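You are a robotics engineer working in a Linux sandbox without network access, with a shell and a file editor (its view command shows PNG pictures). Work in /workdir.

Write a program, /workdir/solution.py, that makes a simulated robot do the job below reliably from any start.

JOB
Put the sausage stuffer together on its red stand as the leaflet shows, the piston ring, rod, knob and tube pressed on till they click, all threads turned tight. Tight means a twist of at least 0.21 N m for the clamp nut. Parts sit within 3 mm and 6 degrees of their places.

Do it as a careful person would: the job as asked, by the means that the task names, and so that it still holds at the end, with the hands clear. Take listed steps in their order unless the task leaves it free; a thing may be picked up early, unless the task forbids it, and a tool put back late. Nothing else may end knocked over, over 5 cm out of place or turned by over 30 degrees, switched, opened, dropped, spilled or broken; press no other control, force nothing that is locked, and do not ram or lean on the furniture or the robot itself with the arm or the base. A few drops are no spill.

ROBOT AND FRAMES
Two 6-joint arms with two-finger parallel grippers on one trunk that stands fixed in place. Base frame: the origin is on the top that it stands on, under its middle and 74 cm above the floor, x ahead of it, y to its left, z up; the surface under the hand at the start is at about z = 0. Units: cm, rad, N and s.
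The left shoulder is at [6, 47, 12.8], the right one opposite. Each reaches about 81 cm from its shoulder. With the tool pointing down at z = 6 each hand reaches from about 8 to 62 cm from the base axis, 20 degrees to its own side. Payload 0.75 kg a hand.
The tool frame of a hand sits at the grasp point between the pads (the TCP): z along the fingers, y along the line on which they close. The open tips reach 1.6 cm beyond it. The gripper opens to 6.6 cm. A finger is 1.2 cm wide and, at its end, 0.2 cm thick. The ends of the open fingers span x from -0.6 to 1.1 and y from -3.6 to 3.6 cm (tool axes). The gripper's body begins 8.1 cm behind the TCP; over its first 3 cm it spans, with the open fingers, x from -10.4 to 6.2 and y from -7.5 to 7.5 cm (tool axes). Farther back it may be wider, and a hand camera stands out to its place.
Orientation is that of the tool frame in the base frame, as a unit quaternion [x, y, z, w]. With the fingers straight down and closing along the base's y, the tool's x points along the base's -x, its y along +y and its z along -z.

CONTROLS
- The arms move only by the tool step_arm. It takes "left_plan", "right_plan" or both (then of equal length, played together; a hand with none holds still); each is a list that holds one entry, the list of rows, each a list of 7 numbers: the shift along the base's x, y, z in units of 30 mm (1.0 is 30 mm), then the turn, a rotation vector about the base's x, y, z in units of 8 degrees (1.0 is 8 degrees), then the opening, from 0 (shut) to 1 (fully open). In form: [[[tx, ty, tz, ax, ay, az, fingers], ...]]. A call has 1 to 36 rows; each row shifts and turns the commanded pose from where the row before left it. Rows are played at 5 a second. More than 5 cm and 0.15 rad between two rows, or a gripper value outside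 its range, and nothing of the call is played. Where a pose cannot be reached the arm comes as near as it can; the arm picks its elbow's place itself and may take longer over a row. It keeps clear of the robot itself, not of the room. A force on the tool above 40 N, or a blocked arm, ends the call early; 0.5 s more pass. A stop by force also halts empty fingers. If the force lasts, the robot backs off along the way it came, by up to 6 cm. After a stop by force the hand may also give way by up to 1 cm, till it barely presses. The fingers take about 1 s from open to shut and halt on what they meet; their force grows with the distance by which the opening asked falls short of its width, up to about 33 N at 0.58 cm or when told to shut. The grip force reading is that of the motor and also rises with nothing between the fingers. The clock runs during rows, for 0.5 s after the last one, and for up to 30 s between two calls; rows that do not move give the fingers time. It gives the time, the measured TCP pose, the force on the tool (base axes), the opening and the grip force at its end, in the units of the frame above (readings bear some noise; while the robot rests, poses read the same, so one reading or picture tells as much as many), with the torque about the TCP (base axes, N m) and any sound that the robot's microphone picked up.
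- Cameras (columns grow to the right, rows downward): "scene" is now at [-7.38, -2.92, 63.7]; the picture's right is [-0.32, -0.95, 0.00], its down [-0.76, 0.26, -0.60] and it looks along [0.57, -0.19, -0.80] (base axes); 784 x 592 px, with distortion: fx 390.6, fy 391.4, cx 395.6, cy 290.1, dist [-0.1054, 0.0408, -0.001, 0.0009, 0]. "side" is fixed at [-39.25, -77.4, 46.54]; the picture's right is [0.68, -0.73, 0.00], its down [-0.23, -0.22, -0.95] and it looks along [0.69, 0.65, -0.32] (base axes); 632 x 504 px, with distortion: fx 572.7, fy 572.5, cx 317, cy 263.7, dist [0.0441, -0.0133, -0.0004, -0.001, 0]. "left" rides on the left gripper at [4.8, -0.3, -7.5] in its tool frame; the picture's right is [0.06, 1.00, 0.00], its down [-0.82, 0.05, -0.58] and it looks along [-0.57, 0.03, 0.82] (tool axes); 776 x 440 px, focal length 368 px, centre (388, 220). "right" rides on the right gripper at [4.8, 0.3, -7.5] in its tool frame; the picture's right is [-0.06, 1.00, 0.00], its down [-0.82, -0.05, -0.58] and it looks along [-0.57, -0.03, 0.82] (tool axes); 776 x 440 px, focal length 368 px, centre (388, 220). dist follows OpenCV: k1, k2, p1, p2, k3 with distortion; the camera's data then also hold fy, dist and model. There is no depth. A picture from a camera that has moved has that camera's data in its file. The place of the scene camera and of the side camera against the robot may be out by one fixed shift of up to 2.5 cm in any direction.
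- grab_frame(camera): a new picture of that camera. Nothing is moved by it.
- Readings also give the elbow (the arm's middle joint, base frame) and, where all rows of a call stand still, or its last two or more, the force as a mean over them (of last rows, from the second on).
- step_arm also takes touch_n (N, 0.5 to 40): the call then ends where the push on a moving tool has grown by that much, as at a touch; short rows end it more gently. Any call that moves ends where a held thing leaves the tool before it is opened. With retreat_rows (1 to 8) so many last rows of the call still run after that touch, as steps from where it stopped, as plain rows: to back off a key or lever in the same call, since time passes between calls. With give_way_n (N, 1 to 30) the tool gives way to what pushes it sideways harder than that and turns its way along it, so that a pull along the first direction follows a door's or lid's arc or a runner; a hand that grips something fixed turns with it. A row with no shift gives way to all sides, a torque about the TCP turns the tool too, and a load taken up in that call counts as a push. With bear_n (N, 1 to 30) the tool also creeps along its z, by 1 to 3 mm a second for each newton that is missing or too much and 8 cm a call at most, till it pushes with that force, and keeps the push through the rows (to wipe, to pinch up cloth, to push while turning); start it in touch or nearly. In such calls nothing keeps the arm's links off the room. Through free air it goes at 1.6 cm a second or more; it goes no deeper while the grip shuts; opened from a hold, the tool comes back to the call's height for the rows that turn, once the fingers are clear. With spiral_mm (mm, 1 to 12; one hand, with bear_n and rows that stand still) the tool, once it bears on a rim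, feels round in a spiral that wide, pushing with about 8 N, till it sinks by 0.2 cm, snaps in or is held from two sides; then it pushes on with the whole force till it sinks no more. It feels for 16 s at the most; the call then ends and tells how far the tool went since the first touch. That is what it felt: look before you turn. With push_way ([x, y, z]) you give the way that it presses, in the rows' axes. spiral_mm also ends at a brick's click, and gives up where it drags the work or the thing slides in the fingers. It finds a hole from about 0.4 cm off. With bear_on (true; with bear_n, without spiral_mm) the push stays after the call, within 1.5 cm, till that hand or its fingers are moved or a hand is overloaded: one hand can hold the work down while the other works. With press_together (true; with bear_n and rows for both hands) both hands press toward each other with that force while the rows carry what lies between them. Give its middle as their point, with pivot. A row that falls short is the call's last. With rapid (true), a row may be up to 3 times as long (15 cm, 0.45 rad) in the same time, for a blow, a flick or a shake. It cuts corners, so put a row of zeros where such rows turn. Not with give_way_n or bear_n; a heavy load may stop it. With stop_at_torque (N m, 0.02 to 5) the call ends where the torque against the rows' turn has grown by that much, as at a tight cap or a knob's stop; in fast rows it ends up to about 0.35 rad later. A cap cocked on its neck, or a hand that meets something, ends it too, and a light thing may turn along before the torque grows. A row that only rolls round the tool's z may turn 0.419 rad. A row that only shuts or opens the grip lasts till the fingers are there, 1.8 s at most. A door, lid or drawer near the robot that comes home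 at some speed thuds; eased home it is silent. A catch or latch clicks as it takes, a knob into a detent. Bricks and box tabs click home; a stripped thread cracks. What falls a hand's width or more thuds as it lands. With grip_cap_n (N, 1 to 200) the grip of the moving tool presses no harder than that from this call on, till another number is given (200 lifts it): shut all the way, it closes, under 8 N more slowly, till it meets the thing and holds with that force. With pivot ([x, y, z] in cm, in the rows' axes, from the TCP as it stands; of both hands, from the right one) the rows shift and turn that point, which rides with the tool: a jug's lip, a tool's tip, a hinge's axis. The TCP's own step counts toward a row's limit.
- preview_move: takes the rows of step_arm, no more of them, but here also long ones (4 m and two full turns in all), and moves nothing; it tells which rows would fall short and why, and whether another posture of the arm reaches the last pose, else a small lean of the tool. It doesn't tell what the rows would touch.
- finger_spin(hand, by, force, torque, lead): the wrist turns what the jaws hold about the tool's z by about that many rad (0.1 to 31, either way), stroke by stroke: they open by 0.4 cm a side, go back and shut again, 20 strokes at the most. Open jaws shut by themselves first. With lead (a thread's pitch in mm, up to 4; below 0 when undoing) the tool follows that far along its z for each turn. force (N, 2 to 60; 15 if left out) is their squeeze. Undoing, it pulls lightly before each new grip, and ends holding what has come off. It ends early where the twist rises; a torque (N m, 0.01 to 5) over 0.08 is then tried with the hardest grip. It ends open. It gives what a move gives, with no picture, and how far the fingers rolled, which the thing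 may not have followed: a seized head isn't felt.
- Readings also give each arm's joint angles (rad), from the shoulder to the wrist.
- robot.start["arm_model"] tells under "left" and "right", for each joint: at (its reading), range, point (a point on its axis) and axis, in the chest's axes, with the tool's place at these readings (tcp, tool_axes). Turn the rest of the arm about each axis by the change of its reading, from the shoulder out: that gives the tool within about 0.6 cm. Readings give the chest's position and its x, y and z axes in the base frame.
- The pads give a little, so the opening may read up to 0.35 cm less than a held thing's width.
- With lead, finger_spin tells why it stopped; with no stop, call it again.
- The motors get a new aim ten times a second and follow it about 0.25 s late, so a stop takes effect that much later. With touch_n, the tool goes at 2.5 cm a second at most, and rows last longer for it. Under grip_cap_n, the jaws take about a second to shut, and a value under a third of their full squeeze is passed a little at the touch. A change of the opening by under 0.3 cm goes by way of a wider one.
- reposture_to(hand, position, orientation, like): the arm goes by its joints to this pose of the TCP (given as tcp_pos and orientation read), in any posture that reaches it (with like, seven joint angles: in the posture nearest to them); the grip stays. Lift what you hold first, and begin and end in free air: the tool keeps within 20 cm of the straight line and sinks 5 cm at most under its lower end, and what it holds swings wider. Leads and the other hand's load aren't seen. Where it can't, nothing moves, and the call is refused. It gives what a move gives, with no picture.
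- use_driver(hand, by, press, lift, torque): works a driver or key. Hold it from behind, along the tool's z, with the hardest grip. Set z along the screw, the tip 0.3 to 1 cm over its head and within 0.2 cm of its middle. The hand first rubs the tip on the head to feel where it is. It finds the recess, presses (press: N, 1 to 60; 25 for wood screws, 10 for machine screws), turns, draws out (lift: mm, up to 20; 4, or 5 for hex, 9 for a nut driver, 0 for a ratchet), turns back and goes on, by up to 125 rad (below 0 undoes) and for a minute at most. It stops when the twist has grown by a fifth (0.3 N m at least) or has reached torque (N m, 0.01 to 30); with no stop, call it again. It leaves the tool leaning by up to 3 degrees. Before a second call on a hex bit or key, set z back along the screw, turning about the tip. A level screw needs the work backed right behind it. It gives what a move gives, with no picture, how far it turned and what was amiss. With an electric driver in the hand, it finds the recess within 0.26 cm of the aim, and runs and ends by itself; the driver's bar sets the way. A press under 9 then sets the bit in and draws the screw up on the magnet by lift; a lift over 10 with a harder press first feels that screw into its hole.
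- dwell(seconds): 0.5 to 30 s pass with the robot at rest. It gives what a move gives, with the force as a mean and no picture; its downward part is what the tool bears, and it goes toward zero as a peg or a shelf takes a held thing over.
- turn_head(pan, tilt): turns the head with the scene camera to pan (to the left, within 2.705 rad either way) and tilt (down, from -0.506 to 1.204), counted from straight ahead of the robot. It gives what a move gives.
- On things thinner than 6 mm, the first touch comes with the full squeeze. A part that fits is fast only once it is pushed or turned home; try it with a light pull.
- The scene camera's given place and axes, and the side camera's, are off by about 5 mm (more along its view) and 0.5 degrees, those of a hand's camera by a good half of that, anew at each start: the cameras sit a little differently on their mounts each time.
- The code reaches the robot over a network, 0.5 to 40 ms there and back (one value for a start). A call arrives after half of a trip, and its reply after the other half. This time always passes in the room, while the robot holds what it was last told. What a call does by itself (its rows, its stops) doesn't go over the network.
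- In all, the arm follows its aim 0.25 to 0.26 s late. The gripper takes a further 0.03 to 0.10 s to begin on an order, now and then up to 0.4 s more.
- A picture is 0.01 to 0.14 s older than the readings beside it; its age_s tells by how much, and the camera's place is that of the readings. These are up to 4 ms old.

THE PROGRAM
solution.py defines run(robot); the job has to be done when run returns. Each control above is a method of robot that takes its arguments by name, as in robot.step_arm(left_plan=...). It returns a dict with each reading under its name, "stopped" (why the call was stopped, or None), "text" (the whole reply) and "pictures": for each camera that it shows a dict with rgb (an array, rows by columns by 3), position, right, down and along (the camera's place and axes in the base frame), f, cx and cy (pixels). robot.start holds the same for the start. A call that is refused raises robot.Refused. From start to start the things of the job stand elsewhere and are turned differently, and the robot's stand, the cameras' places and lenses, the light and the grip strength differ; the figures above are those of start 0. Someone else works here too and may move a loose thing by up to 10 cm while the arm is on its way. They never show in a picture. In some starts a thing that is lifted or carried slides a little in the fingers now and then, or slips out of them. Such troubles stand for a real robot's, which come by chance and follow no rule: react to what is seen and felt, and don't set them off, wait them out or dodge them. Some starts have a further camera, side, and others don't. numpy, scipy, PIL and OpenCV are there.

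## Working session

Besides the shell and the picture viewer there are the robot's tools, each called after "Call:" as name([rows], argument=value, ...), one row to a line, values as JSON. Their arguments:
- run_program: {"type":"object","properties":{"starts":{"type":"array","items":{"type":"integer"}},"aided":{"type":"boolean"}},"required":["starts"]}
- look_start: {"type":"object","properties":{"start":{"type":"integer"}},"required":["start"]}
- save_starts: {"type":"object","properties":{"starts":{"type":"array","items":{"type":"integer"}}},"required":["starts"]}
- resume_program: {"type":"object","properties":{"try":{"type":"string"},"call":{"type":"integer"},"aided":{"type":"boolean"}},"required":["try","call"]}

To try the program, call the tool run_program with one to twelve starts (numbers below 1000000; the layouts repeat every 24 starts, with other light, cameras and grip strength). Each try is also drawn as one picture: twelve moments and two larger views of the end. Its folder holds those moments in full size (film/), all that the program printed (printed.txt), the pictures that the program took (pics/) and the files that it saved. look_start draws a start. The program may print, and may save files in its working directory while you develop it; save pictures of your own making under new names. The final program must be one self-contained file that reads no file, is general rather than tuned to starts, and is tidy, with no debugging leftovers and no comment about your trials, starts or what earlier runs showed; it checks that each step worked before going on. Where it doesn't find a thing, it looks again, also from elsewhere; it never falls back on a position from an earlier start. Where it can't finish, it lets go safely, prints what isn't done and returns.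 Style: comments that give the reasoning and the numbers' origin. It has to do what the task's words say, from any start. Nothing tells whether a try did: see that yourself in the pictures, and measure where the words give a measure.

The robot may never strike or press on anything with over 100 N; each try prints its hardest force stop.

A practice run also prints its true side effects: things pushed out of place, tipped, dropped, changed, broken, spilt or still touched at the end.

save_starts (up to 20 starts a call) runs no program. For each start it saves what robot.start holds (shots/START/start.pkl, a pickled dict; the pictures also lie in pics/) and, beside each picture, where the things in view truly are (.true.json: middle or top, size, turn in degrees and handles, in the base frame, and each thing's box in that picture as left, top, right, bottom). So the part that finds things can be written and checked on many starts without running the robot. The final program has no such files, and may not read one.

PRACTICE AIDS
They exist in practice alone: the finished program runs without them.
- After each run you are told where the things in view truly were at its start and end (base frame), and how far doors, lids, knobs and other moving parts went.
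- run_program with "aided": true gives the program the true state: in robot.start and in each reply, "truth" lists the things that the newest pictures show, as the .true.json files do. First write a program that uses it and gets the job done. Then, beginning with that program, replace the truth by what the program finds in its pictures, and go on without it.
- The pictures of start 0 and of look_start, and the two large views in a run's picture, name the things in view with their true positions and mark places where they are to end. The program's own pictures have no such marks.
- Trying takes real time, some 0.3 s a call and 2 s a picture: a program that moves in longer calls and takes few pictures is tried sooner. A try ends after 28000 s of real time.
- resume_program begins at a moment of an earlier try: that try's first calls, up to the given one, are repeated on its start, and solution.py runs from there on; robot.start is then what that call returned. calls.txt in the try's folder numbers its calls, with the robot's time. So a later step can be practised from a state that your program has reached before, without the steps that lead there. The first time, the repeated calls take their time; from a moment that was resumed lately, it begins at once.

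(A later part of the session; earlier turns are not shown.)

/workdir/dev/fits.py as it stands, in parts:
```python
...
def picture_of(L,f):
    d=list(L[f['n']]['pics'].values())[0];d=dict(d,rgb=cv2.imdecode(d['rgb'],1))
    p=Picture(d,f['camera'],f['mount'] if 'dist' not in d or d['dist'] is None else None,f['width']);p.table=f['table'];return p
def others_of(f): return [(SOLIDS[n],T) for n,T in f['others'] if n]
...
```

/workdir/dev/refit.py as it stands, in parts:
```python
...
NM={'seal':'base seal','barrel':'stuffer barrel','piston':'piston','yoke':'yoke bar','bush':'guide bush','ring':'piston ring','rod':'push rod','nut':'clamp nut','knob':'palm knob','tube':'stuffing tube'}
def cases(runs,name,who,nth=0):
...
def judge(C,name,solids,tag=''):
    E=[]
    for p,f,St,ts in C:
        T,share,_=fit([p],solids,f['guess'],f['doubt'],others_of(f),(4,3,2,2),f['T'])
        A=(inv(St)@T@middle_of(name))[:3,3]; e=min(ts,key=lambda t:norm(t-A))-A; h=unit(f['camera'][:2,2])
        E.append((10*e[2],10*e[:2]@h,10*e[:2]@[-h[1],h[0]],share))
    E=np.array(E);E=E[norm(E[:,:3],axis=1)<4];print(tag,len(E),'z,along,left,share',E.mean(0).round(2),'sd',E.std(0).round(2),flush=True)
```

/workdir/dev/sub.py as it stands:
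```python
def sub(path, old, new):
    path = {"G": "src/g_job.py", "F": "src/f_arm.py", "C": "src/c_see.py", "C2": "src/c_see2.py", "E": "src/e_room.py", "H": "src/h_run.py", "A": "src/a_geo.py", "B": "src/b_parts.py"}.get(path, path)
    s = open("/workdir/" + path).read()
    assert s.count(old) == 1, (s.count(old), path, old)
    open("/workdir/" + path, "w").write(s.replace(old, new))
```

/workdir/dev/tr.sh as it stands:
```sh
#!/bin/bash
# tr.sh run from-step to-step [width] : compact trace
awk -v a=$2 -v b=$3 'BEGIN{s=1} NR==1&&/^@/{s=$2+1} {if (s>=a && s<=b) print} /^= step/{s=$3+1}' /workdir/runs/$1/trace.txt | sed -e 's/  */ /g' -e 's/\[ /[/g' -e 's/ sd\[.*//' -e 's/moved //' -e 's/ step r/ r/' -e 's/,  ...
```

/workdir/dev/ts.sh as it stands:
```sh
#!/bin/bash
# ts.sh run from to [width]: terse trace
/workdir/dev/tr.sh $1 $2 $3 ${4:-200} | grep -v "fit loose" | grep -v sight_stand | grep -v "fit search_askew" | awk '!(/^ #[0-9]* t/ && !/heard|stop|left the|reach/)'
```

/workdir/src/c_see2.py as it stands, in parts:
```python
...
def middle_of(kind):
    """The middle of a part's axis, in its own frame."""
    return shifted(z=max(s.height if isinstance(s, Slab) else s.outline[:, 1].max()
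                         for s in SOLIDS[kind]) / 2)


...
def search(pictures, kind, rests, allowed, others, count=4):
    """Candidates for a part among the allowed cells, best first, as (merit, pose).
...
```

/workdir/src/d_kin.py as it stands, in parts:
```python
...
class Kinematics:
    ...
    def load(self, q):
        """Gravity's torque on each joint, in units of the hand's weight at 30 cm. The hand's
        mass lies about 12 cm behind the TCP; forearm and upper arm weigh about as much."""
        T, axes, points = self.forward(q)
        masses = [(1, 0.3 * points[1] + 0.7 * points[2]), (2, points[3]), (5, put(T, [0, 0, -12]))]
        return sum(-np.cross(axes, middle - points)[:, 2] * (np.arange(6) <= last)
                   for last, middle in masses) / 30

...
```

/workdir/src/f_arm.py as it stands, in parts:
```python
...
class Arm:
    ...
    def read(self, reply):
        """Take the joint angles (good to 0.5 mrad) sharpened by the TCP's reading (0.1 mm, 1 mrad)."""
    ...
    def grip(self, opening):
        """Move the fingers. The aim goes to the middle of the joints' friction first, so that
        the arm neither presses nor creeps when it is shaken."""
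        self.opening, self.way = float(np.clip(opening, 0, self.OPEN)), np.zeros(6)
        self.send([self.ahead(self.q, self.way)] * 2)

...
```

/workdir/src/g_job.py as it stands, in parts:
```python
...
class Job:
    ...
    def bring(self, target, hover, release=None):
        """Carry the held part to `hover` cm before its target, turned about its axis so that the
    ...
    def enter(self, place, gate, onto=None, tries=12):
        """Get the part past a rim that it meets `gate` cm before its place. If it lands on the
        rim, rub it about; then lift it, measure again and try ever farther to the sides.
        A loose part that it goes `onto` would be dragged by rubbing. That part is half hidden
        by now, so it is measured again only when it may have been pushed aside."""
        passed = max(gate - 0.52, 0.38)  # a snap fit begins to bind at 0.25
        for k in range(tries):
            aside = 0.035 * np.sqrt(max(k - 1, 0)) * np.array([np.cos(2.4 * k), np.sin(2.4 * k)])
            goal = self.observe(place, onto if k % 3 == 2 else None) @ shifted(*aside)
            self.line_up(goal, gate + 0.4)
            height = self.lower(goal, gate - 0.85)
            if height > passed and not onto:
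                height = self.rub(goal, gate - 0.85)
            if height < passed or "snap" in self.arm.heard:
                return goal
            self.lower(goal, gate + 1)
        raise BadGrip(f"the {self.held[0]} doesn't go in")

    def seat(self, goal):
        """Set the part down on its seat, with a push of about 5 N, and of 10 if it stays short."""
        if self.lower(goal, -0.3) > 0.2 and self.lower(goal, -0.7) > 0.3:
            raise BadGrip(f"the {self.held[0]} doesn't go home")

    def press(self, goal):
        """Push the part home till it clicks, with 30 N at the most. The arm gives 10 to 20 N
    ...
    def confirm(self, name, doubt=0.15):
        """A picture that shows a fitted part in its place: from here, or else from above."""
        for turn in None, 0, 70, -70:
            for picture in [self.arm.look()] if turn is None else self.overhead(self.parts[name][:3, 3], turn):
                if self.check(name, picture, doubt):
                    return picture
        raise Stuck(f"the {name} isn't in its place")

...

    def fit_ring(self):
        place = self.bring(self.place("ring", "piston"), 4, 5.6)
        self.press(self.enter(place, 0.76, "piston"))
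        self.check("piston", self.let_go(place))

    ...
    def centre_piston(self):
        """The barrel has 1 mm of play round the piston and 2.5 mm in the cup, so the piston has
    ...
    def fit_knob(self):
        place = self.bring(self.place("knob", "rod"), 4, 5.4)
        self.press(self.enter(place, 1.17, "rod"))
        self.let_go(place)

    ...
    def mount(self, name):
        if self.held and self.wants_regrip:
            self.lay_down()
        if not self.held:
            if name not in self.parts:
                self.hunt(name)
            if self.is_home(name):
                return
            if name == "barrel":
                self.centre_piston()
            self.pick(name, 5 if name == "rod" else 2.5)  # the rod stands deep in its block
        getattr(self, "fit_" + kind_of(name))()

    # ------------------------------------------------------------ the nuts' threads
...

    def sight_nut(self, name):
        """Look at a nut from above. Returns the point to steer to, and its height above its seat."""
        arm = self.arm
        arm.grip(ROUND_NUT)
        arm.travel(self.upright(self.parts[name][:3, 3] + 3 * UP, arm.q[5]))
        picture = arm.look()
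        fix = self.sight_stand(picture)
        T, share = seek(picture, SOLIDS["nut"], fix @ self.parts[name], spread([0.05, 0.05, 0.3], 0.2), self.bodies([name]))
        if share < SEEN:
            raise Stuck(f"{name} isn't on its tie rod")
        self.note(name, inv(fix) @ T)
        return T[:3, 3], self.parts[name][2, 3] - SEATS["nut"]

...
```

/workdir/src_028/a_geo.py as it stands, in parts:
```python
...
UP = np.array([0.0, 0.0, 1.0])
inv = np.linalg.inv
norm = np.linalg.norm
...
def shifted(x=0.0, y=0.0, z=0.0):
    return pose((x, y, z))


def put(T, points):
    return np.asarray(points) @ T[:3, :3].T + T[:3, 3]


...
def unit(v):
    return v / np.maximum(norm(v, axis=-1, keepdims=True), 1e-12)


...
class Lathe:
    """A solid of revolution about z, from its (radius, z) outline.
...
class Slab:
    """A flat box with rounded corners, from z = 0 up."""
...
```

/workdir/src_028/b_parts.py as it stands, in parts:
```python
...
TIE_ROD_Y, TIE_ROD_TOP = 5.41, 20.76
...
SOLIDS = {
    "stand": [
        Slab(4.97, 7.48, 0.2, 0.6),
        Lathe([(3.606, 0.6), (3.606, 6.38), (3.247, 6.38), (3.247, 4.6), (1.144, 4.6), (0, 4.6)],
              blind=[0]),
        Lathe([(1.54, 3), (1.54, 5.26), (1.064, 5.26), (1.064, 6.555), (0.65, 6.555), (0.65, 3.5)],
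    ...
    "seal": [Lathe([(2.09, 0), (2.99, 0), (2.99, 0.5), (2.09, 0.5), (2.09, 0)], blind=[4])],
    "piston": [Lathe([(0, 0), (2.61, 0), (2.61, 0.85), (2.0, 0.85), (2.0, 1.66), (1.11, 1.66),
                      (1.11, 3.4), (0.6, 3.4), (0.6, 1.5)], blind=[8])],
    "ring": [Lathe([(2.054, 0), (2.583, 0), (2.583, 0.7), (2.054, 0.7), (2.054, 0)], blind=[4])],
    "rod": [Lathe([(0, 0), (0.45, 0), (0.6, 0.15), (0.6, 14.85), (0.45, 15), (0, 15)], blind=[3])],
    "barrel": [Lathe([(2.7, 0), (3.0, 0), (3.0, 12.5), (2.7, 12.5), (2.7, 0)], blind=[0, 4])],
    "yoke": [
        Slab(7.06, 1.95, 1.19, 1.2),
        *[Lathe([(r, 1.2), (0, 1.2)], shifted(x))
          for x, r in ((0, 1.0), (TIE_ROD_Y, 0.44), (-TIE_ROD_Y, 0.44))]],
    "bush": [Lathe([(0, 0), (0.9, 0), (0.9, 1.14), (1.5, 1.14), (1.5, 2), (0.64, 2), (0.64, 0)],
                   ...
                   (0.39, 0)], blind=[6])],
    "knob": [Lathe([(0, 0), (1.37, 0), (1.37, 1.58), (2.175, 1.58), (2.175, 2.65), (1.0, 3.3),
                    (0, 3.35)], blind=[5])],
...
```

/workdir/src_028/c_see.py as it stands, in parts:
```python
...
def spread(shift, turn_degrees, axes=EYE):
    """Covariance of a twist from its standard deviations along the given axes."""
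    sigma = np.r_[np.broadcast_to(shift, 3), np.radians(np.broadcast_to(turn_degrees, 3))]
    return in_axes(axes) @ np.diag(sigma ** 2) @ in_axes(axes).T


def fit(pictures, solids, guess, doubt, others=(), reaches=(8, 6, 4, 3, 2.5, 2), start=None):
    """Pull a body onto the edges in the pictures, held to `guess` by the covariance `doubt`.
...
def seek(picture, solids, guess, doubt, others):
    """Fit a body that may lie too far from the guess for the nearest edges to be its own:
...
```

```bash
cd /workdir && cp -r src src_029 && cat > /tmp/e.py <<'EOF'
exec(open('/workdir/dev/sub.py').read())
sub("B",'''[(0, 0), (2.61, 0), (2.61, 0.85), (2.0, 0.85), (2.0, 1.66), (1.11, 1.66),''','''[(0, 0), (2.615, 0), (2.615, 0.85), (1.98, 0.85), (1.98, 1.66), (1.11, 1.66),''')
sub("B","[(2.054, 0), (2.583, 0), (2.583, 0.7), (2.054, 0.7), (2.054, 0)]","[(2.05, 0), (2.6, 0), (2.6, 0.7), (2.05, 0.7), (2.05, 0)]")
sub("B","[(0, 0), (0.45, 0), (0.6, 0.15), (0.6, 14.85), (0.45, 15), (0, 15)]","[(0, 0), (0.485, 0), (0.607, 0.12), (0.607, 14.88), (0.485, 15), (0, 15)]")
sub("B","[(2.7, 0), (3.0, 0), (3.0, 12.5), (2.7, 12.5), (2.7, 0)]","[(2.68, 0), (3.01, 0), (3.01, 12.5), (2.68, 12.5), (2.68, 0)]")
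sub("B",'''        Slab(7.06, 1.95, 1.19, 1.2),
        *[Lathe([(r, 1.2), (0, 1.2)], shifted(x))
          for x, r in ((0, 1.0), (TIE_ROD_Y, 0.44), (-TIE_ROD_Y, 0.44))]],''','''        Slab(7.1, 1.98, 1.2, 1.15),  # its edges are rounded, and show half a mm below its top
        *[Lathe([(r, 1.15), (0, 1.15)], shifted(x))
          for x, r in ((0, 1.05), (TIE_ROD_Y, 0.47), (-TIE_ROD_Y, 0.47))]],''')
sub("B","(2.175, 1.58), (2.175, 2.65)","(2.2, 1.58), (2.2, 2.67)")
EOF
python /tmp/e.py && cat > /tmp/t4.py <<'EOF'
exec(open('/workdir/dev/refit.py').read())
import collections
out=collections.defaultdict(list)
pairs={('ring',.76):'piston',('rod',1.55):'piston',('barrel',1.6):'piston',('bush',4.2):'rod',('knob',1.17):'rod'}
for d in sorted(sum([glob.glob(f'/workdir/runs/{p}_start*') for p in ['024','025','026','029']],[])):
    try: L,F=load(d.split('/')[-1])
    except Exception: continue
    cur=None;onto=None
    for l in open(d+'/trace.txt'):
        if l.startswith('> pick'): cur=re.search(r"'(\w+)",l).group(1);onto=None
        elif l.startswith('> enter'): onto=pairs.get((cur,float(re.search(r'\[([\d.]+)',l).group(1))));k=0
        elif l.startswith(('> ','mount','= ')): onto=None
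        elif onto and ' pic truth' in l:
            n=int(re.search(r'#(\d+)',l).group(1)); s=[f for f in F if f['n']==n and f['who']=='sight_stand']; k+=1
            ts=[t for t in L[n]['r'].get('truth',[]) if t['name']==NM[onto]]
            if not s or not ts: continue
            s=s[0]; St=s['T']; c=min([np.array([x,y,0]) for x in (35.9,30.9) for y in (-20.78,-15.78)],key=lambda c:norm(c-St[:3,3]))
            t=np.array(ts[0]['centre'])-c; G=St@inv(s['stand'])@dict(s['others'])[onto]; p=picture_of(L,s)
            oth=[(SOLIDS[a],T) for a,T in s['others'] if a!=onto]+[(SOLIDS['stand'],s['stand'])]
            T,share=seek(p,SOLIDS[onto],G,spread([.2,.2,.05],.3),oth); h=unit(s['camera'][:2,2])
            e=[t-(inv(St)@X@middle_of(onto))[:3,3] for X in (G,T)]
            out[cur,onto,k>1].append([10*x for v in e for x in (v[:2]@h,v[:2]@[-h[1],h[0]])]+[share,int(d[-3:])])
for k,v in sorted(out.items()):
    v=np.array(v);print(k,len(v),'old along,left,new along,left,share',v.mean(0)[:5],'sd',v.std(0)[:5])
    if k[2] and k[0] in('ring','knob'): print(v.round(1).tolist())
EOF
python /tmp/t4.py
```

```text
('barrel', 'piston', False) 42 old along,left,new along,left,share [-0.24 -0.02 -0.24 -0.02  0.  ] sd [0.84 0.58 0.84 0.58 0.  ]
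('barrel', 'piston', True) 1 old along,left,new along,left,share [ 0.09 -0.01  0.09 -0.01  0.  ] sd [0. 0. 0. 0. 0.]
('bush', 'rod', False) 44 old along,left,new along,left,share [ 0.15  0.04 -0.29 -0.05  0.82] sd [0.4  0.39 0.7  0.34 0.33]
('bush', 'rod', True) 2 old along,left,new along,left,share [-0.96 -0.62 -2.01  0.03  0.95] sd [1.34 0.45 2.15 0.08 0.05]
('knob', 'rod', False) 37 old along,left,new along,left,share [0.25 0.65 0.43 0.48 0.11] sd [0.8  0.63 1.17 0.69 0.29]
('knob', 'rod', True) 11 old along,left,new along,left,share [0.43 0.7  0.73 0.59 0.17] sd [0.96 0.47 0.72 0.56 0.37]
[[1.0, 0.6, 1.0, 0.6, 0.0, 100.0], [2.0, 1.4, 2.0, 1.4, 0.0, 101.0], [1.3, 0.7, 1.3, 0.7, 0.0, 101.0], [1.3, 0.7, 1.3, 0.7, 0.0, 101.0], [0.9, 1.1, 0.9, 1.1, 0.0, 111.0], [0.3, 1.2, 0.3, 1.2, 0.0, 107.0], [0.8, 1.2, 0.8, 1.2, 0.0, 112.0], [0.1, 0.2, 0.1, 0.2, 0.0, 146.0], [-1.0, -0.3, -1.0, -0.3, 0.0, 149.0], [-0.9, 0.5, 0.9, -0.3, 1.0, 155.0], [-0.9, 0.5, 0.6, 0.2, 0.9, 155.0]]
('ring', 'piston', False) 49 old along,left,new along,left,share [-0.22  0.11 -0.06 -0.1   0.81] sd [0.46 0.81 0.36 0.35 0.09]
('ring', 'piston', True) 16 old along,left,new along,left,share [-0.44  0.77 -0.28  0.05  0.84] sd [0.95 1.25 0.41 0.32 0.14]
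[[0.1, -0.5, -0.3, -0.5, 0.9, 107.0], [-0.4, 3.9, -0.2, 0.4, 0.9, 107.0], [0.1, 3.1, 0.1, -0.3, 0.9, 107.0], [-0.4, 0.5, -0.4, 0.4, 0.9, 107.0], [-0.4, 0.5, -0.3, -0.0, 0.9, 107.0], [-0.4, 0.5, 0.0, 0.5, 0.9, 107.0], [-0.2, -0.6, -0.0, 0.0, 0.9, 107.0], [-0.6, 0.8, -0.1, 0.5, 0.8, 107.0], [0.0, -0.1, -0.4, -0.1, 0.9, 112.0], [0.0, -0.1, 0.2, -0.1, 0.9, 112.0], [-0.2, -0.1, -0.7, -0.1, 0.9, 114.0], [-0.2, 0.1, -0.1, 0.0, 0.9, 121.0], [-0.1, 0.1, -0.2, 0.1, 0.9, 145.0], [1.1, 2.0, -1.6, 0.2, 0.3, 145.0], [-2.7, 1.8, -0.1, 0.5, 0.8, 145.0], [-2.8, 0.7, -0.4, -0.5, 0.8, 145.0]]
('rod', 'piston', False) 41 old along,left,new along,left,share [-0.1  -0.09  0.07 -0.13  0.95] sd [0.35 0.28 0.37 0.27 0.02]
('rod', 'piston', True) 2 old along,left,new along,left,share [-0.06 -0.2   0.31 -0.19  0.91] sd [0.32 0.12 0.43 0.12 0.06]
```

```bash
cd /workdir && cat > /tmp/t5.py <<'EOF'
exec(open('/workdir/dev/refit.py').read())
R=[]
for d in sorted(sum([glob.glob(f'/workdir/runs/{p}_start*') for p in ['025','026','029']],[])):
    try: L,F=load(d.split('/')[-1])
    except Exception: continue
    ns=[f['n'] for f in F if f['who']=='sight_nut']
    kn=[f for f in F if f['who']=='check' and f['name']=='knob']
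    if not ns or not kn: continue
    s=[f for f in F if f['n']==ns[-1] and f['who']=='sight_stand'][0]; St=s['T']
    sk=[f for f in F if f['n']==kn[-1]['n'] and f['who']=='sight_stand'][0]
    K=fit([picture_of(L,kn[-1])],SOLIDS['knob'],kn[-1]['guess'],kn[-1]['doubt'],others_of(kn[-1]),(4,3,2,2),kn[-1]['T'])[0]
    K=(inv(sk['T'])@K)[:2,3]
    p=picture_of(L,s); row=[]
    for nm,z in ('rod',15),('bush',2):
        G=St@inv(s['stand'])@dict(s['others'])[nm]
        oth=[(SOLIDS[a],T) for a,T in s['others'] if a!=nm]+[(SOLIDS['stand'],s['stand'])]
        T,share=seek(p,SOLIDS[nm],G,spread([.15,.15,.05],.3),oth)
        row+=[*(10*put(inv(St)@G,z*UP)[:2]),*(10*put(inv(St)@T,z*UP)[:2]),share]
    h=np.degrees(np.arctan2(*s['camera'][1::-1,2]))
    R.append([*(10*K),*row]); print(d[-3:],int(h),np.array(R[-1]))
R=np.array(R)
for k in 2,4,7,9: e=R[:,k:k+2]-R[:,:2];print(k,e.mean(0),e.std(0))
EOF
python /tmp/t5.py
```

```text
102 119 [ 0.13 -0.45  0.51  0.2   0.51  0.2   0.   -0.04  0.1  -0.07  0.35  1.  ]
103 103 [-0.61  1.43  0.47  0.61  0.47  0.61  0.   -0.15 -0.6  -0.15 -0.6   0.  ]
107 118 [-0.46  0.1  -1.12 -0.88 -1.12 -0.88  0.   -0.68 -0.75 -0.32  0.3   1.  ]
110 100 [ 0.31  0.69  0.01 -0.3   0.01 -0.3   0.   -0.3  -0.28 -0.3  -0.28  0.  ]
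112 108 [-0.97 -0.1  -0.76 -1.7  -0.76 -1.7   0.   -0.36 -0.96 -1.27  0.45  1.  ]
113 107 [ 0.58 -0.18  0.37 -0.96  0.37 -0.96  0.   -0.22 -0.77  0.25  0.07  1.  ]
114 104 [-1.2  -0.58 -1.18 -1.26 -1.18 -1.26  0.   -0.91 -0.63 -0.91 -0.63  0.  ]
116 118 [-0.72  1.19  0.17  0.33  0.17  0.33  0.    0.02  0.24 -0.44  1.02  1.  ]
117 101 [-1.1   0.14 -0.68 -0.18 -0.68 -0.18  0.   -1.61 -0.41 -1.61 -0.41  0.  ]
118 117 [-0.61  0.63 -0.79 -0.1  -0.79 -0.1   0.   -0.13  0.16 -0.4   0.77  1.  ]
119 101 [-1.49  0.73 -0.58 -0.97 -0.58 -0.97  0.   -0.17 -0.46 -0.17 -0.46  0.  ]
120 86 [ 0.26 -1.12 -0.06 -1.23 -0.06 -1.23  0.   -0.06 -1.66 -0.06 -1.66  0.  ]
128 108 [ 0.14  0.77 -0.01 -0.19 -0.01 -0.19  0.   -0.49 -0.99 -0.49 -0.99  0.  ]
144 109 [-0.58  0.95 -0.34  0.03 -0.34  0.03  0.    0.35 -0.04  0.35 -0.04  0.  ]
145 102 [-1.08  0.52 -0.38 -1.33 -0.38 -1.33  0.    0.25 -0.91 -0.6   0.09  1.  ]
146 115 [-0.21  1.12  0.12  0.52  0.12  0.52  0.   -0.2  -0.16 -0.5   0.85  1.  ]
147 92 [-1.19  1.5   0.17 -0.43  0.17 -0.43  0.    0.64 -0.46  0.64 -0.46  0.  ]
148 114 [-0.35  1.1   0.9   0.41  0.9   0.41  0.    0.13 -0.33  0.13 -0.33  0.  ]
149 113 [-0.46 -0.82  0.82 -0.57  0.82 -0.57  0.   -0.44 -1.39 -0.44 -1.39  0.  ]
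150 112 [-0.72  0.2  -0.14 -0.28 -0.14 -0.28  0.    0.3  -0.7   0.3  -0.7   0.  ]
151 112 [-0.44  0.62 -0.46 -1.28 -0.46 -1.28  0.    0.04 -0.51 -0.56  0.15  1.  ]
152 126 [ 0.56  1.53  0.74  0.24 -0.56  0.92  0.83  0.4  -0.36 -0.05  1.05  0.96]
153 97 [-1.16  0.22  0.34 -0.52  0.34 -0.52  0.   -0.38 -0.48 -0.38 -0.48  0.  ]
154 102 [-0.43  0.41  1.18  0.08  1.18  0.08  0.    0.32 -0.09  0.32 -0.09  0.  ]
155 105 [-1.2   0.35 -0.06  0.13 -0.06  0.13  0.    0.48  0.02 -0.45  1.32  1.  ]
2 [ 0.49 -0.82] [0.64 0.63]
4 [ 0.44 -0.79] [0.71 0.63]
7 [ 0.39 -0.93] [0.71 0.6 ]
9 [ 0.23 -0.52] [0.64 0.77]
```

```bash
cd /workdir && cat > /tmp/e.py <<'EOF'
exec(open('/workdir/dev/sub.py').read())
sub("G",'''        A loose part that it goes `onto` would be dragged by rubbing. That part is half hidden
        by now, so it is measured again only when it may have been pushed aside."""
        passed = max(gate - 0.52, 0.38)  # a snap fit begins to bind at 0.25''','''        A loose part that it goes `onto` would be dragged by rubbing. The piston is measured each
        time; the rod's end is half hidden by now, so only when it may have been pushed aside."""
        passed = max(gate - 0.52, 0.33)  # a snap fit begins to bind at 0.2''')
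sub("G","onto if k % 3 == 2 else None","onto if onto == \"piston\" or k % 3 == 2 else None")
sub("G",'''    def fit_ring(self):
        place = self.bring(self.place("ring", "piston"), 4, 5.6)
        self.press(self.enter(place, 0.76, "piston"))''','''    def fit_ring(self):
        """A landing on the rim tips it between the pads, so each try gets a fresh grip."""
        place = self.bring(self.place("ring", "piston"), 4, 5.6)
        self.press(self.enter(place, 0.76, "piston", tries=1))''')
sub("G",'''self.bring(self.place("knob", "rod"), 4, 5.4)''','''self.bring(self.place("knob", "bush"), 4, 5.4)''')
sub("G",'''                self.centre_piston()
''','''                self.centre_piston()
            if name == "knob":  # tightening has shifted the yoke, and the bush and the rod with it
                self.confirm("bush")
''')
EOF
python /tmp/e.py && dev/ts.sh 029_start150 9 9 170 | head -70
```

```text
> pick [bush 2.5]
 #194 pic truth [(bush [10.6 21.18 1.0] 0 82.0)]
 fit confirm bush share 0.79 mm[-1.1 -0.73 -3.08] deg[-0.04 -0.02 -0. ] at[10.5 21.12 -0.3 ] axis[-0.02 0.04]
 settled [-0.37 -0.5 0.23]
> bring [6.2 4]
 #201 pic truth [(bush [10.6 21.08 3.8] 0 86.0) (believed [10.36 20.97 3.51])]
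 fit firm bush share 0.80 mm[2.27 0.63 0.91] deg[-0.04 -0.14 0.1 ] at[10.59 21.03 2.6 ] axis[-0.12 0.12]
> enter [4.2 rod]
 #203 pic truth [(bush [0.0 -0.22 24.8] 0 101.0) (believed [0.03 -0.25 24.86])]
 fit firm bush share 0.80 mm[2.12 1.24 0.93] deg[0.06 -0.11 0. ] at[0.04 -0.24 23.86] axis[-0.04 -0.34]
 settled [0. -0.05 -1.36]
 lower to 3.35: 3.37 aside(base) [0.05 -0.52 -0. ]
 lower to 1.90: 1.95 aside(base) [0.01 -1.15 -0. ]
> enter [1.14]
 #215 pic truth [(bush [0.0 -0.12 20.5] 0 102.0) (believed [0.01 -0.14 20.61])]
 fit firm bush share 0.89 mm[1.88 1.18 1.07] deg[-0.17 -0.17 0.31] at[-0.01 -0.15 19.63] axis[-0.18 0.22]
 settled [0.07 -0.11 1.28]
 lower to 0.29: 0.39 aside(base) [0.3 0.58 -0. ]
 lower to -0.30: 0.32 aside(base) [1.19 1.28 -0. ]
 lower to -0.70: 0.32 aside(base) [1.19 1.44 -0. ]
mount bush: the bush doesnt go home
> lay_down []
 #224 pic truth [(bush [-11.8 5.58 5.3] 0 15.0) (believed [-11.88 5.6 5.25])]
 fit firm bush share 0.80 mm[1.32 -1.93 1. ] deg[-0.21 0.05 0.21] at[-11.88 5.59 4.24] axis[-0.21 0.04]
> pick [bush 2.5]
 #229 pic truth [(bush [-11.8 5.58 1.0] 0 15.0)]
 fit confirm bush share 0.95 mm[-0.28 -0.17 -2.78] deg[0.03 -0.07 -0.01] at[-11.87 5.54 -0.28] axis[-0.07 -0.03]
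 settled [0.77 -0.1 -0.22]
> bring [6.2 4]
 #236 pic truth [(bush [-11.9 5.48 3.6] 0 16.0) (believed [-11.93 5.54 3.49])]
 fit firm bush share 0.86 mm[-0.1 0. 0.46] deg[-0.03 0.02 -0.01] at[-11.94 5.54 2.54] axis[-0.18 -0.25]
> enter [4.2 rod]
 #238 pic truth [(bush [0.0 0.18 24.8] 1 -3.0) (believed [0.0 0.18 24.75])]
 fit firm bush share 0.89 mm[-0.13 0.01 0.53] deg[-0.03 0.06 -0.01] at[-0. 0.17 23.75] axis[0.21 0.26]
 settled [-0.38 -0.05 -1.01]
 lower to 3.35: 3.41 aside(base) [-0. -0.63 0. ]
 lower to 1.90: 2.15 aside(base) [-0.32 -0.17 0. ]
> enter [1.14]
 #245 pic truth [(bush [-0.1 -0.02 20.8] 0 -3.0) (believed [-0.06 -0.06 20.77])]
 fit firm bush share 0.90 mm[-0.17 0. 0.59] deg[-0.03 0.09 -0.01] at[-0.06 -0.06 19.78] axis[-0.12 0.02]
 settled [-0.11 0.35 1.21]
 lower to 0.29: 0.46 aside(base) [0.14 0.23 -0. ]
 lower to -0.30: 0.10 aside(base) [0.32 0.16 -0. ]
> let_go [5]
 #254 pic truth [(bush [0.0 -0.02 18.7] 0 -3.0)]
 fit check bush share 0.97 mm[0.08 -0.14 1.14] deg[0.08 -0.09 -0. ] at[-0. -0.07 17.75] axis[-0.03 -0.05]
 fit check rod share 0.67 mm[-0.07 -0.21 0.33] deg[-0.06 -0.04 0. ] at[-0.05 -0.05 6.92] axis[0.01 0.06]
= step 9 (mount bush) done at call 254
```

```bash
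cd /workdir && dev/ts.sh 029_start153 8 8 170 | head -60
```

```text
> pick [yoke 2.5]
 #164 pic truth [(yoke [-18.4 -5.82 0.6] 0 168.0)]
 fit confirm yoke share 1.00 mm[0.6 -1.28 1.17] deg[0.13 0.49 -0.18] at[-18.29 -5.89 0.11] axis[0.4 -0.09]
 settled [-0.49 0.23 -0.92]
> bring [6.2 5]
 #169 pic truth [(yoke [-18.4 -5.62 3.1] 0 168.0) (believed [-18.31 -5.7 3.17])]
 fit firm yoke share 0.98 mm[0.4 0.15 0.3 ] deg[-0.11 -0.39 -0.19] at[-18.27 -5.68 2.6 ] axis[0.18 -0.04]
 #171 pic truth [(yoke [0.1 0.28 24.1] 0 -90.0) (believed [0.09 0.22 24.13])]
 fit firm yoke share 0.96 mm[-0.27 0.34 0.29] deg[0.47 0.13 -0.19] at[0.08 0.21 23.53] axis[0.45 0.51]
 settled [-0.13 0.01 0.08]
 lower to 3.80: 3.87 aside(base) [0.08 -0.84 0. ]
> enter [3.16]
 #175 pic truth [(yoke [0.0 -0.02 21.9] 0 -90.0) (believed [-0.0 -0.11 22.05])]
 fit firm yoke share 0.96 mm[-0.29 0.32 0.29] deg[0.48 0.14 -0.19] at[-0. -0.11 21.45] axis[-0.12 -0.07]
 settled [-0.06 -0.17 1.51]
 lower to 2.31: 2.35 aside(base) [-0.55 -1.06 0. ]
> enter [1.2]
 #184 pic truth [(yoke [0.0 -0.02 20.5] 0 -90.0) (believed [-0.03 -0.13 20.54])]
 fit firm yoke share 0.96 mm[-0.29 0.26 0.28] deg[0.47 0.17 -0.19] at[-0.03 -0.14 19.94] axis[-0.13 0.03]
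 settled [0.16 0.3 1.06]
 lower to 0.35: 1.65 aside(base) [0.03 0.28 -0. ]
> rub [0.35]
< rub 0.4370805950605847
 lower to -0.30: 0.39 aside(base) [0.85 0. -0. ]
 lower to -0.70: 0.37 aside(base) [0.72 -0.07 -0. ]
mount yoke: the yoke doesnt go home
> lay_down []
 #197 pic truth [(yoke [-12.6 16.68 4.3] 1 -60.0) (believed [-12.42 16.45 4.41])]
 fit firm yoke share 0.94 mm[-0.39 0.11 0.27] deg[0.33 0.35 -0.19] at[-12.42 16.45 3.81] axis[0.15 0.2 ]
 SLID yoke mm[-0.02 0.38 2.28] deg[-0.54 0.22 0.19]
> pick [yoke 2.5]
 #202 pic truth [(yoke [-12.6 16.68 0.6] 0 -61.0)]
 fit confirm yoke share 0.99 mm[0.12 0.09 -0.44] deg[-1.02 -0.63 -0.36] at[-12.36 16.34 -0.04] axis[-0.65 1.01]
 settled [0.56 -0.08 -0.85]
> bring [6.2 5]
 #207 pic truth [(yoke [-12.4 16.58 3.2] 0 -61.0) (believed [-12.26 16.38 3.13])]
 fit firm yoke share 0.96 mm[-0.39 0.11 -0.62] deg[0.39 0.19 -0.11] at[-12.29 16.38 2.47] axis[-0.41 0.63]
 #209 pic truth [(yoke [0.2 -0.02 24.3] 0 -90.0) (believed [0.21 -0.07 24.38])]
 fit firm yoke share 0.96 mm[-0.31 0.28 -0.61] deg[0.47 0.18 -0.13] at[0.21 -0.07 23.78] axis[0.28 0.12]
 settled [-0.08 0.45 -1.34]
 lower to 3.80: 3.70 aside(base) [-0.47 0.74 -0. ]
> enter [3.16]
 #212 pic truth [(yoke [0.0 0.18 21.8] 0 -90.0) (believed [-0.01 0.03 21.88])]
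 fit firm yoke share 0.96 mm[-0.3 0.3 -0.61] deg[0.43 0.09 -0.13] at[-0.01 0.03 21.28] axis[0.11 0.1 ]
 settled [0.33 -0.11 -0.24]
 lower to 2.31: 2.41 aside(base) [-0.34 -1.3 0. ]
> enter [1.2]
 #221 pic truth [(yoke [0.0 -0.02 20.5] 0 -90.0) (believed [-0.01 -0.17 20.59])]
 fit firm yoke share 0.97 mm[-0.32 0.24 -0.6 ] deg[0.42 0.3 -0.13] at[-0.01 -0.17 19.99] axis[0.01 0.01]
 settled [1.03 -0.15 -0.37]
 lower to 0.35: 1.35 aside(base) [0.83 0.11 -0. ]
> rub [0.35]
< rub 0.18512066818805684
 lower to -0.30: 0.10 aside(base) [-0.78 -0.24 0. ]
> let_go [6]
 #238 pic truth [(yoke [-0.1 0.08 18.2] 0 -90.0)]
 fit check yoke share 0.96 mm[-0.81 -0.42 2.03] deg[-0.25 -0.05 -0.02] at[-0.07 -0.1 17.79] axis[-0.05 0.33]
 fit check rod share 0.71 mm[-0.9 0.24 0.47] deg[-0.05 0.08 -0. ] at[0.04 -0.04 6.93] axis[0.09 0.14]
= step 8 (mount yoke) done at call 238
```

```bash
cd /workdir && sed -i 's/self.lower(goal, -0.7) > 0.3:/self.lower(goal, -0.7) > 0.4:/' src/g_job.py && dev/ts.sh 029_start154 4 4 170 | head -24; echo; dev/ts.sh 029_start155 17 17 170 | head -50; echo;  dev/ts.sh 029_start147 18 18 170 | head -24
```

```text
> pick [piston 2.5]
 settled [-0.89 -0.41 -0.36]
 #79 pic truth [(piston [11.0 20.38 1.7] 0 31.0)]
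 fit confirm piston share 0.79 mm[-0.61 -0.46 -1.08] deg[0.17 -0.31 -0.11] at[10.9 20.36 -0.1 ] axis[-0.28 -0.23]
 settled [0.33 -0.21 1.82]
mount piston: the piston could not be gripped
> hunt [piston]
 #87 pic truth [(piston [11.2 20.38 1.7] 0 31.0)]
 search piston in 1: 0.76[47.2 4.8 -0. ]z1.0 0.41[46.5 3.5 2.7]z-0.5 0.33[46.2 3.9 3.4]z-1.0
> pick [piston 2.5]
 settled [0.39 0.13 1.73]
 #96 pic truth [(piston [11.2 20.38 1.7] 0 31.0)]
 fit confirm piston share 0.97 mm[-1.19 -0.67 -0.55] deg[0.09 0.06 0.01] at[11.16 20.4 -0.06] axis[0.02 -0.13]
 settled [-0.73 0.86 0.95]
> bring [4 3.4]
 #109 pic truth [(piston [11.2 20.48 4.5] 0 30.0) (believed [11.13 20.49 4.41])]
 fit firm piston share 0.89 mm[-0.12 0.06 0.12] deg[0.12 0.14 -0.19] at[11.13 20.51 2.73] axis[-0.1 -0.4]
 #111 pic truth [(piston [0.1 0.08 10.7] 1 121.0) (believed [-0.03 0.04 10.65])]
 fit firm piston share 0.90 mm[-0.03 -0.12 0.12] deg[-0.29 0.14 -0.38] at[-0.05 0.02 8.95] axis[0.71 0.63]
 settled [-0.62 -1.38 -0.54]
 lower to -0.30: 0.02 aside(base) [0.39 -0.85 -0. ]
> let_go []
 #126 pic truth [(piston [0.0 -0.12 6.8] 0 118.0)]
 fit check piston share 0.97 mm[0.25 -0.81 -0.23] deg[0.11 0.14 -0. ] at[-0.11 -0.11 5.05] axis[0.3 -0. ]

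> pick [knob 2.5]
 #385 pic truth [(knob [10.4 24.48 1.7] 0 -58.0)]
 fit confirm knob share 0.65 mm[-1.32 -0.82 -0.86] deg[-0.03 -0.33 0.02] at[10.22 24.4 -0.08] axis[-0.31 0.05]
 settled [-0.39 0.74 0.05]
> bring [4 5.4]
 #390 pic truth [(knob [10.4 24.58 4.4] 0 -58.0) (believed [10.14 24.5 4.15])]
 fit firm knob share 0.74 mm[-0.13 0.41 2.06] deg[-0.04 0.09 0. ] at[10.13 24.54 2.68] axis[-0.02 0.03]
> enter [1.17 rod]
 #393 pic truth [(knob [0.2 0.08 26.2] 0 -26.0) (believed [-0.03 -0.05 26.34])]
 fit firm knob share 0.75 mm[-0.74 -0.06 2.46] deg[-0.03 0.14 -0.1 ] at[-0.07 -0.09 24.7 ] axis[-0.03 -0.01]
 settled [0.36 -0.28 0.16]
 lower to 0.32: 0.66 aside(base) [1.47 2.68 -0. ]
 lower to 2.17: 1.66 aside(base) [-0.6 1.17 0. ]
 #397 pic truth [(knob [0.2 0.28 23.8] 16 -26.0) (believed [-0.09 0.14 24.05])]
 fit firm knob share 0.75 mm[-0.77 -0.1 2.49] deg[-0.06 0.16 -0.1 ] at[-0.09 0.14 22.38] axis[0.06 0.03]
 SLID knob mm[1.7 0.6 -4.49] deg[0.02 15.68 0.57]
 settled [-0.26 0.19 -0.93]
 lower to 0.32: 1.15 aside(base) [2.14 2. -0. ]
 lower to 2.17: 1.96 aside(base) [0.71 0.03 -0. ]
 #401 pic truth [(knob [0.3 0.28 24.2] 14 -25.0) (believed [0.04 0.04 24.36])]
 fit firm knob share 0.74 mm[-0.92 -0.81 0.45] deg[0.09 -0.04 -0.02] at[-0.04 -0.05 22.73] axis[-0.13 -0.02]
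 SLID knob mm[1.58 0.19 -4.54] deg[-0. 9.82 0.18]
 fit check rod share 0.91 mm[-1.93 -1.29 -0.12] deg[0.24 -0.17 0. ] at[-0.18 -0.11 7.01] axis[-0.26 -0.22]
mount knob: the knob has shifted in the fingers
> bring [4 5.4]
 #402 pic truth [(knob [0.3 0.28 24.3] 14 -25.0) (believed [-0.09 -0.09 24.46])]
 fit firm knob share 0.73 mm[-0.55 -0.49 0.21] deg[-0.04 -0.1 0.07] at[-0.33 -0.35 22.83] axis[6.41 7.32]
mount knob: the knob needs another grip
> lay_down []
 #404 pic truth [(knob [-11.9 5.48 5.7] 14 -143.0) (believed [-12.04 5.89 5.88])]
 fit firm knob share 0.72 mm[-0.1 0.77 0.2 ] deg[-0.06 0.01 0.01] at[-12.14 6.16 4.23] axis[3.47 -9.19]
> hunt [knob]
 #409 pic truth [(knob [-12.1 5.78 1.7] 0 -143.0)]
 #411 pic truth [(knob [-12.1 5.78 1.7] 0 -143.0)]
 #413 pic truth [(knob [-12.1 5.78 1.7] 0 -143.0)]
 search knob in 3: 0.75[24. -10.2 -0. ]z1.0 0.36[22.2 -10.1 2.2]z-0.0 0.34[23.4 -11.7 1.2]z0.5
> pick [knob 2.5]
 #415 pic truth [(knob [-12.1 5.78 1.7] 0 -143.0)]
 fit confirm knob share 1.00 mm[0.01 -0.04 0.69] deg[0.23 -0.04 -0.01] at[-12.18 5.78 0.05] axis[-0.02 -0.22]
 settled [0.86 -0.79 -0.6 ]
> bring [4 5.4]
 #420 pic truth [(knob [-12.1 5.78 4.1] 0 -143.0) (believed [-12.16 5.71 4.1])]
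 fit firm knob share 0.92 mm[-0.39 0.1 1.14] deg[0.09 -0.02 -0.06] at[-12.2 5.71 2.54] axis[-0.09 0.01]
> enter [1.17 rod]
 #422 pic truth [(knob [-0.2 -0.12 26.1] 1 -168.0) (believed [-0.27 -0.15 26.28])]
 fit firm knob share 0.94 mm[-0.34 0.23 1.25] deg[0.09 -0.09 -0.07] at[-0.29 -0.16 24.61] axis[0.33 0.21]
 settled [0.13 0.44 -0.11]
 lower to 0.32: 0.38 aside(base) [0.07 0.71 -0. ]
> press []
 #429 t647.6 r2 p[35.8 -15.39 23.75] F[8.0 9.3 19.9] Mz0.06 q6 0.017 w4.21 g32.8 heard: snap

> pick [tube 2.5]
 #448 pic truth [(tube [3.8 -12.62 1.2] 95 -98.0)]
 fit confirm tube share 0.85 mm[-0.03 -0.64 -3.25] deg[-0.06 -0.32 -0.07] at[8.65 -13.53 1.43] axis[-56.1 10.29]
 settled [-0.42 0.76 -0.94]
> bring [3.2]
 #454 pic truth [(tube [4.0 -12.52 3.8] 96 -98.0) (believed [3.87 -12.56 3.65])]
 fit firm tube share 0.64 mm[1.91 -0.21 -0.37] deg[0.26 1.74 0.22] at[8.95 -13.47 4.12] axis[-56.27 10. ]
mount tube: the tube needs another grip
> lay_down []
 #457 pic truth [(tube [-11.9 11.08 5.1] 100 23.0) (believed [-11.87 11.13 5.34])]
 fit firm tube share 0.56 mm[-0.75 2.37 -1.32] deg[-1.88 -0.6 -0.43] at[-13.53 15.88 5.69] axis[18.45 -54.02]
 SLID tube mm[-1.51 -0.03 1.65] deg[0.04 1.09 0.55]
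> pick [tube 2.5]
 #462 pic truth [(tube [-11.9 11.18 1.2] 95 22.0)]
 fit confirm tube share 0.58 mm[-0. -1.88 -1. ] deg[-0.17 -0.06 0.5 ] at[-13.5 15.61 1.61] axis[19.49 -53.62]
 settled [-0.7 -0.31 -0.5 ]
> bring [3.2]
 #467 pic truth [(tube [-11.9 11.38 3.6] 95 23.0) (believed [-11.76 11.03 3.61])]
 fit firm tube share 0.59 mm[-0.71 1.61 -0.34] deg[0.33 0.06 0.32] at[-13.52 15.87 4.04] axis[19.65 -53.52]
> enter [1.2]
 #469 pic truth [(tube [-13.7 0.18 3.0] 90 -90.0) (believed [-13.81 0.15 2.94])]
 fit firm tube share 0.58 mm[2.59 -0.22 -0.8 ] deg[0. 0.04 0.2 ] at[-8.72 0.13 2.92] axis[-57.29 0.25]
 settled [0.99 -0.03 -0.45]
 lower to 0.35: 0.87 aside(base) [-0. -0.06 -0.86]
```

```bash
cd /workdir && python dev/fits.py 029_start155 knob 385,393,415,422 110 2 3 && dev/tr.sh 029_start154 4 4 200 | head -14
```

```text
> pick [piston 2.5]
 #73 t145.4 r15 p[47.02 3.88 13.61] F[-16.2 -15.5 -1.9] Mz0.2 q6 -0.904 w4.2 g0.0 
 #74 t146.1 r1 p[47.13 4.05 13.69] F[-10.2 -9.9 -0.5] Mz0.07 q6 -0.922 w4.2 g0.1 
 #75 t147.6 r5 p[47.35 4.19 13.45] F[4.0 4.0 5.4] Mz0.16 q6 -0.909 w4.2 g0.0 
 #76 t149.4 r6 p[47.02 4.33 13.39] F[3.7 2.7 5.5] Mz0.15 q6 -0.916 w4.2 g0.0 
 #77 t151.1 r6 p[46.87 4.05 13.41] F[-3.3 -3.5 1.8] Mz0.06 q6 -0.925 w4.2 g0.1 
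 settled [-0.89 -0.41 -0.36]
 #78 t152.8 r6 p[46.81 4.08 7.38] F[3.4 3.5 3.7] Mz0.2 q6 -1.028 w4.2 g0.1 
 #79 pic truth [(piston [11.0 20.38 1.7] 0 31.0)]
 fit confirm piston share 0.79 mm[-0.61 -0.46 -1.08] deg[0.17 -0.31 -0.11] at[10.9 20.36 -0.1 ] axis[-0.28 -0.23]
 #80 t154.0 r2 p[46.84 3.92 5.25] F[3.5 3.2 4.2] Mz0.22 q6 -1.079 w4.2 g0.0 
 #81 t155.7 r6 p[46.86 3.92 5.14] F[3.8 3.9 3.8] Mz0.21 q6 -1.065 w4.2 g0.2 
 #82 t157.4 r6 p[46.95 3.98 5.58] F[3.3 3.9 4.1] Mz0.23 q6 -1.066 w4.2 g0.1 
 settled [0.33 -0.21 1.82]
```

View /workdir/v/a.png

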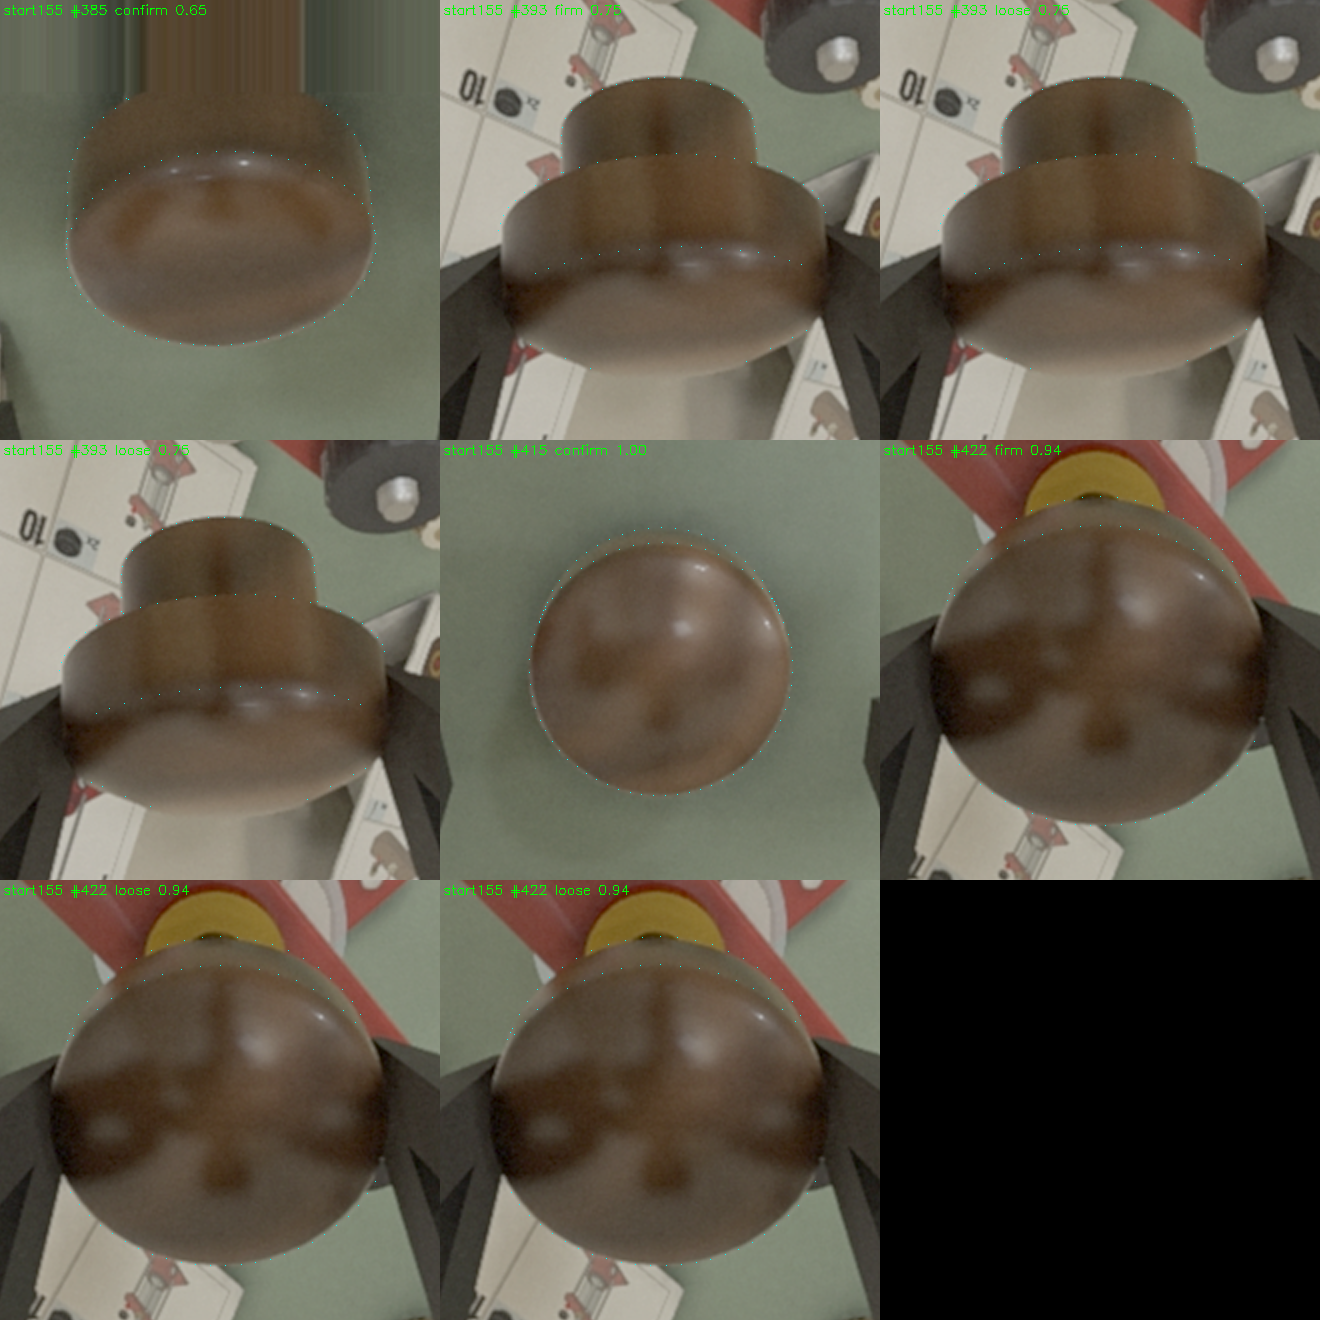

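```bash
cd /workdir && cat > /tmp/t6.py <<'EOF'
exec(open('/workdir/dev/refit.py').read())
knob=lambda s,r,z0,z1:[Lathe([(0,0),(s,0),(s,z0),(r,z0),(r,z1),(1.0,3.3),(0,3.35)],blind=[5])]
C=cases(['024','025','026','029'],'knob','firm',0)
vs=[(1.37,2.175,1.58,2.65),(1.37,2.2,1.58,2.67),(1.4,2.2,1.6,2.67),(1.4,2.21,1.6,2.7)]
for p,f,St,ts in C:
    row=[]
    for v in vs:
        T,share,_=fit([p],knob(*v),f['guess'],f['doubt'],others_of(f),(4,3,2,2),f['T'])
        e=ts[0]-(inv(St)@T@middle_of('knob'))[:3,3]; h=unit(f['camera'][:2,2]); row+=[10*e[:2]@h,10*e[2],share]
    lean=np.degrees(np.arccos(-f['camera'][2,2]))
    if lean>42 or lean<28 or abs(row[0])>1: print(int(lean),np.array(row))
for v in vs: judge(C,'knob',knob(*v),v)
EOF
python /tmp/t6.py; dev/tr.sh 029_start154 4 4 200 | sed -n 15,22p
```

```text
15 [ 0.45 -1.28  1.    0.32 -0.09  1.    0.32 -0.09  1.    0.28  0.57  1.  ]
5 [ 0.39 -1.34  0.95  0.17 -0.22  0.98  0.17 -0.22  0.98  0.11  0.38  0.97]
4 [ 0.46 -1.83  1.    0.23 -0.68  1.    0.23 -0.68  1.    0.15 -0.01  1.  ]
35 [ 1.17 -0.83  0.95  0.68  0.27  0.95  0.72  0.22  0.95  0.47  0.94  0.95]
54 [ 0.87 -3.24  0.73  0.16 -2.48  0.77  0.1  -2.4   0.78 -0.36 -1.8   0.76]
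49 [ 1.7  -2.67  0.73  1.06 -1.91  0.78  1.03 -1.92  0.75  0.64 -1.38  0.7 ]
19 [ 0.64 -0.88  0.91  0.39  0.16  1.    0.39  0.16  1.    0.28  0.58  0.93]
75 [ 3.27 -2.13  0.71  3.18 -2.13  0.64  2.05 -1.4   0.7   2.35 -1.67  0.68]
(1.37, 2.175, 1.58, 2.65) 36 z,along,left,share [-1.27  0.63 -0.1   0.92] sd [0.58 0.59 0.39 0.07]
(1.37, 2.2, 1.58, 2.67) 36 z,along,left,share [-0.22  0.17 -0.09  0.91] sd [0.69 0.62 0.39 0.07]
(1.4, 2.2, 1.6, 2.67) 36 z,along,left,share [-0.23  0.16 -0.1   0.91] sd [0.63 0.48 0.39 0.07]
(1.4, 2.21, 1.6, 2.7) 36 z,along,left,share [ 0.42 -0.05 -0.1   0.91] sd [0.71 0.54 0.39 0.07]
 #83 t158.6 r3 p[46.98 4.01 3.86] F[0.5 0.9 3.6] Mz0.14 q6 -1.094 w4.2 g0.1 
 #84 t160.0 r2 p[47.03 4.03 3.99] F[-4.7 -3.9 -1.9] Mz-0.03 q6 -1.086 w3.78 g32.4 
 #85 t161.0 r2 p[47.0 4.03 4.01] F[-5.9 -5.6 -3.0] Mz-0.21 q6 -1.086 w4.2 g0.1 
mount piston: the piston could not be gripped
> hunt [piston]
 #86 t164.6 r14 p[37.47 -6.16 20.24] F[11.1 13.5 2.9] Mz0.0 q6 0.058 w6.6 g0.1 
 #87 pic truth [(piston [11.2 20.38 1.7] 0 31.0)]
 search piston in 1: 0.76[47.2 4.8 -0. ]z1.0 0.41[46.5 3.5 2.7]z-0.5 0.33[46.2 3.9 3.4]z-1.0
```

```bash
cd /workdir && sed -i 's/(0, 0), (1.37, 0), (1.37, 1.58), (2.2, 1.58), (2.2, 2.67)/(0, 0), (1.4, 0), (1.4, 1.6), (2.2, 1.6), (2.2, 2.67)/' src/b_parts.py && grep -n '"knob"' src/b_parts.py && ./build.sh
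```

```text
34:    "knob": [Lathe([(0, 0), (1.4, 0), (1.4, 1.6), (2.2, 1.6), (2.2, 2.67), (1.0, 3.3),
built
```

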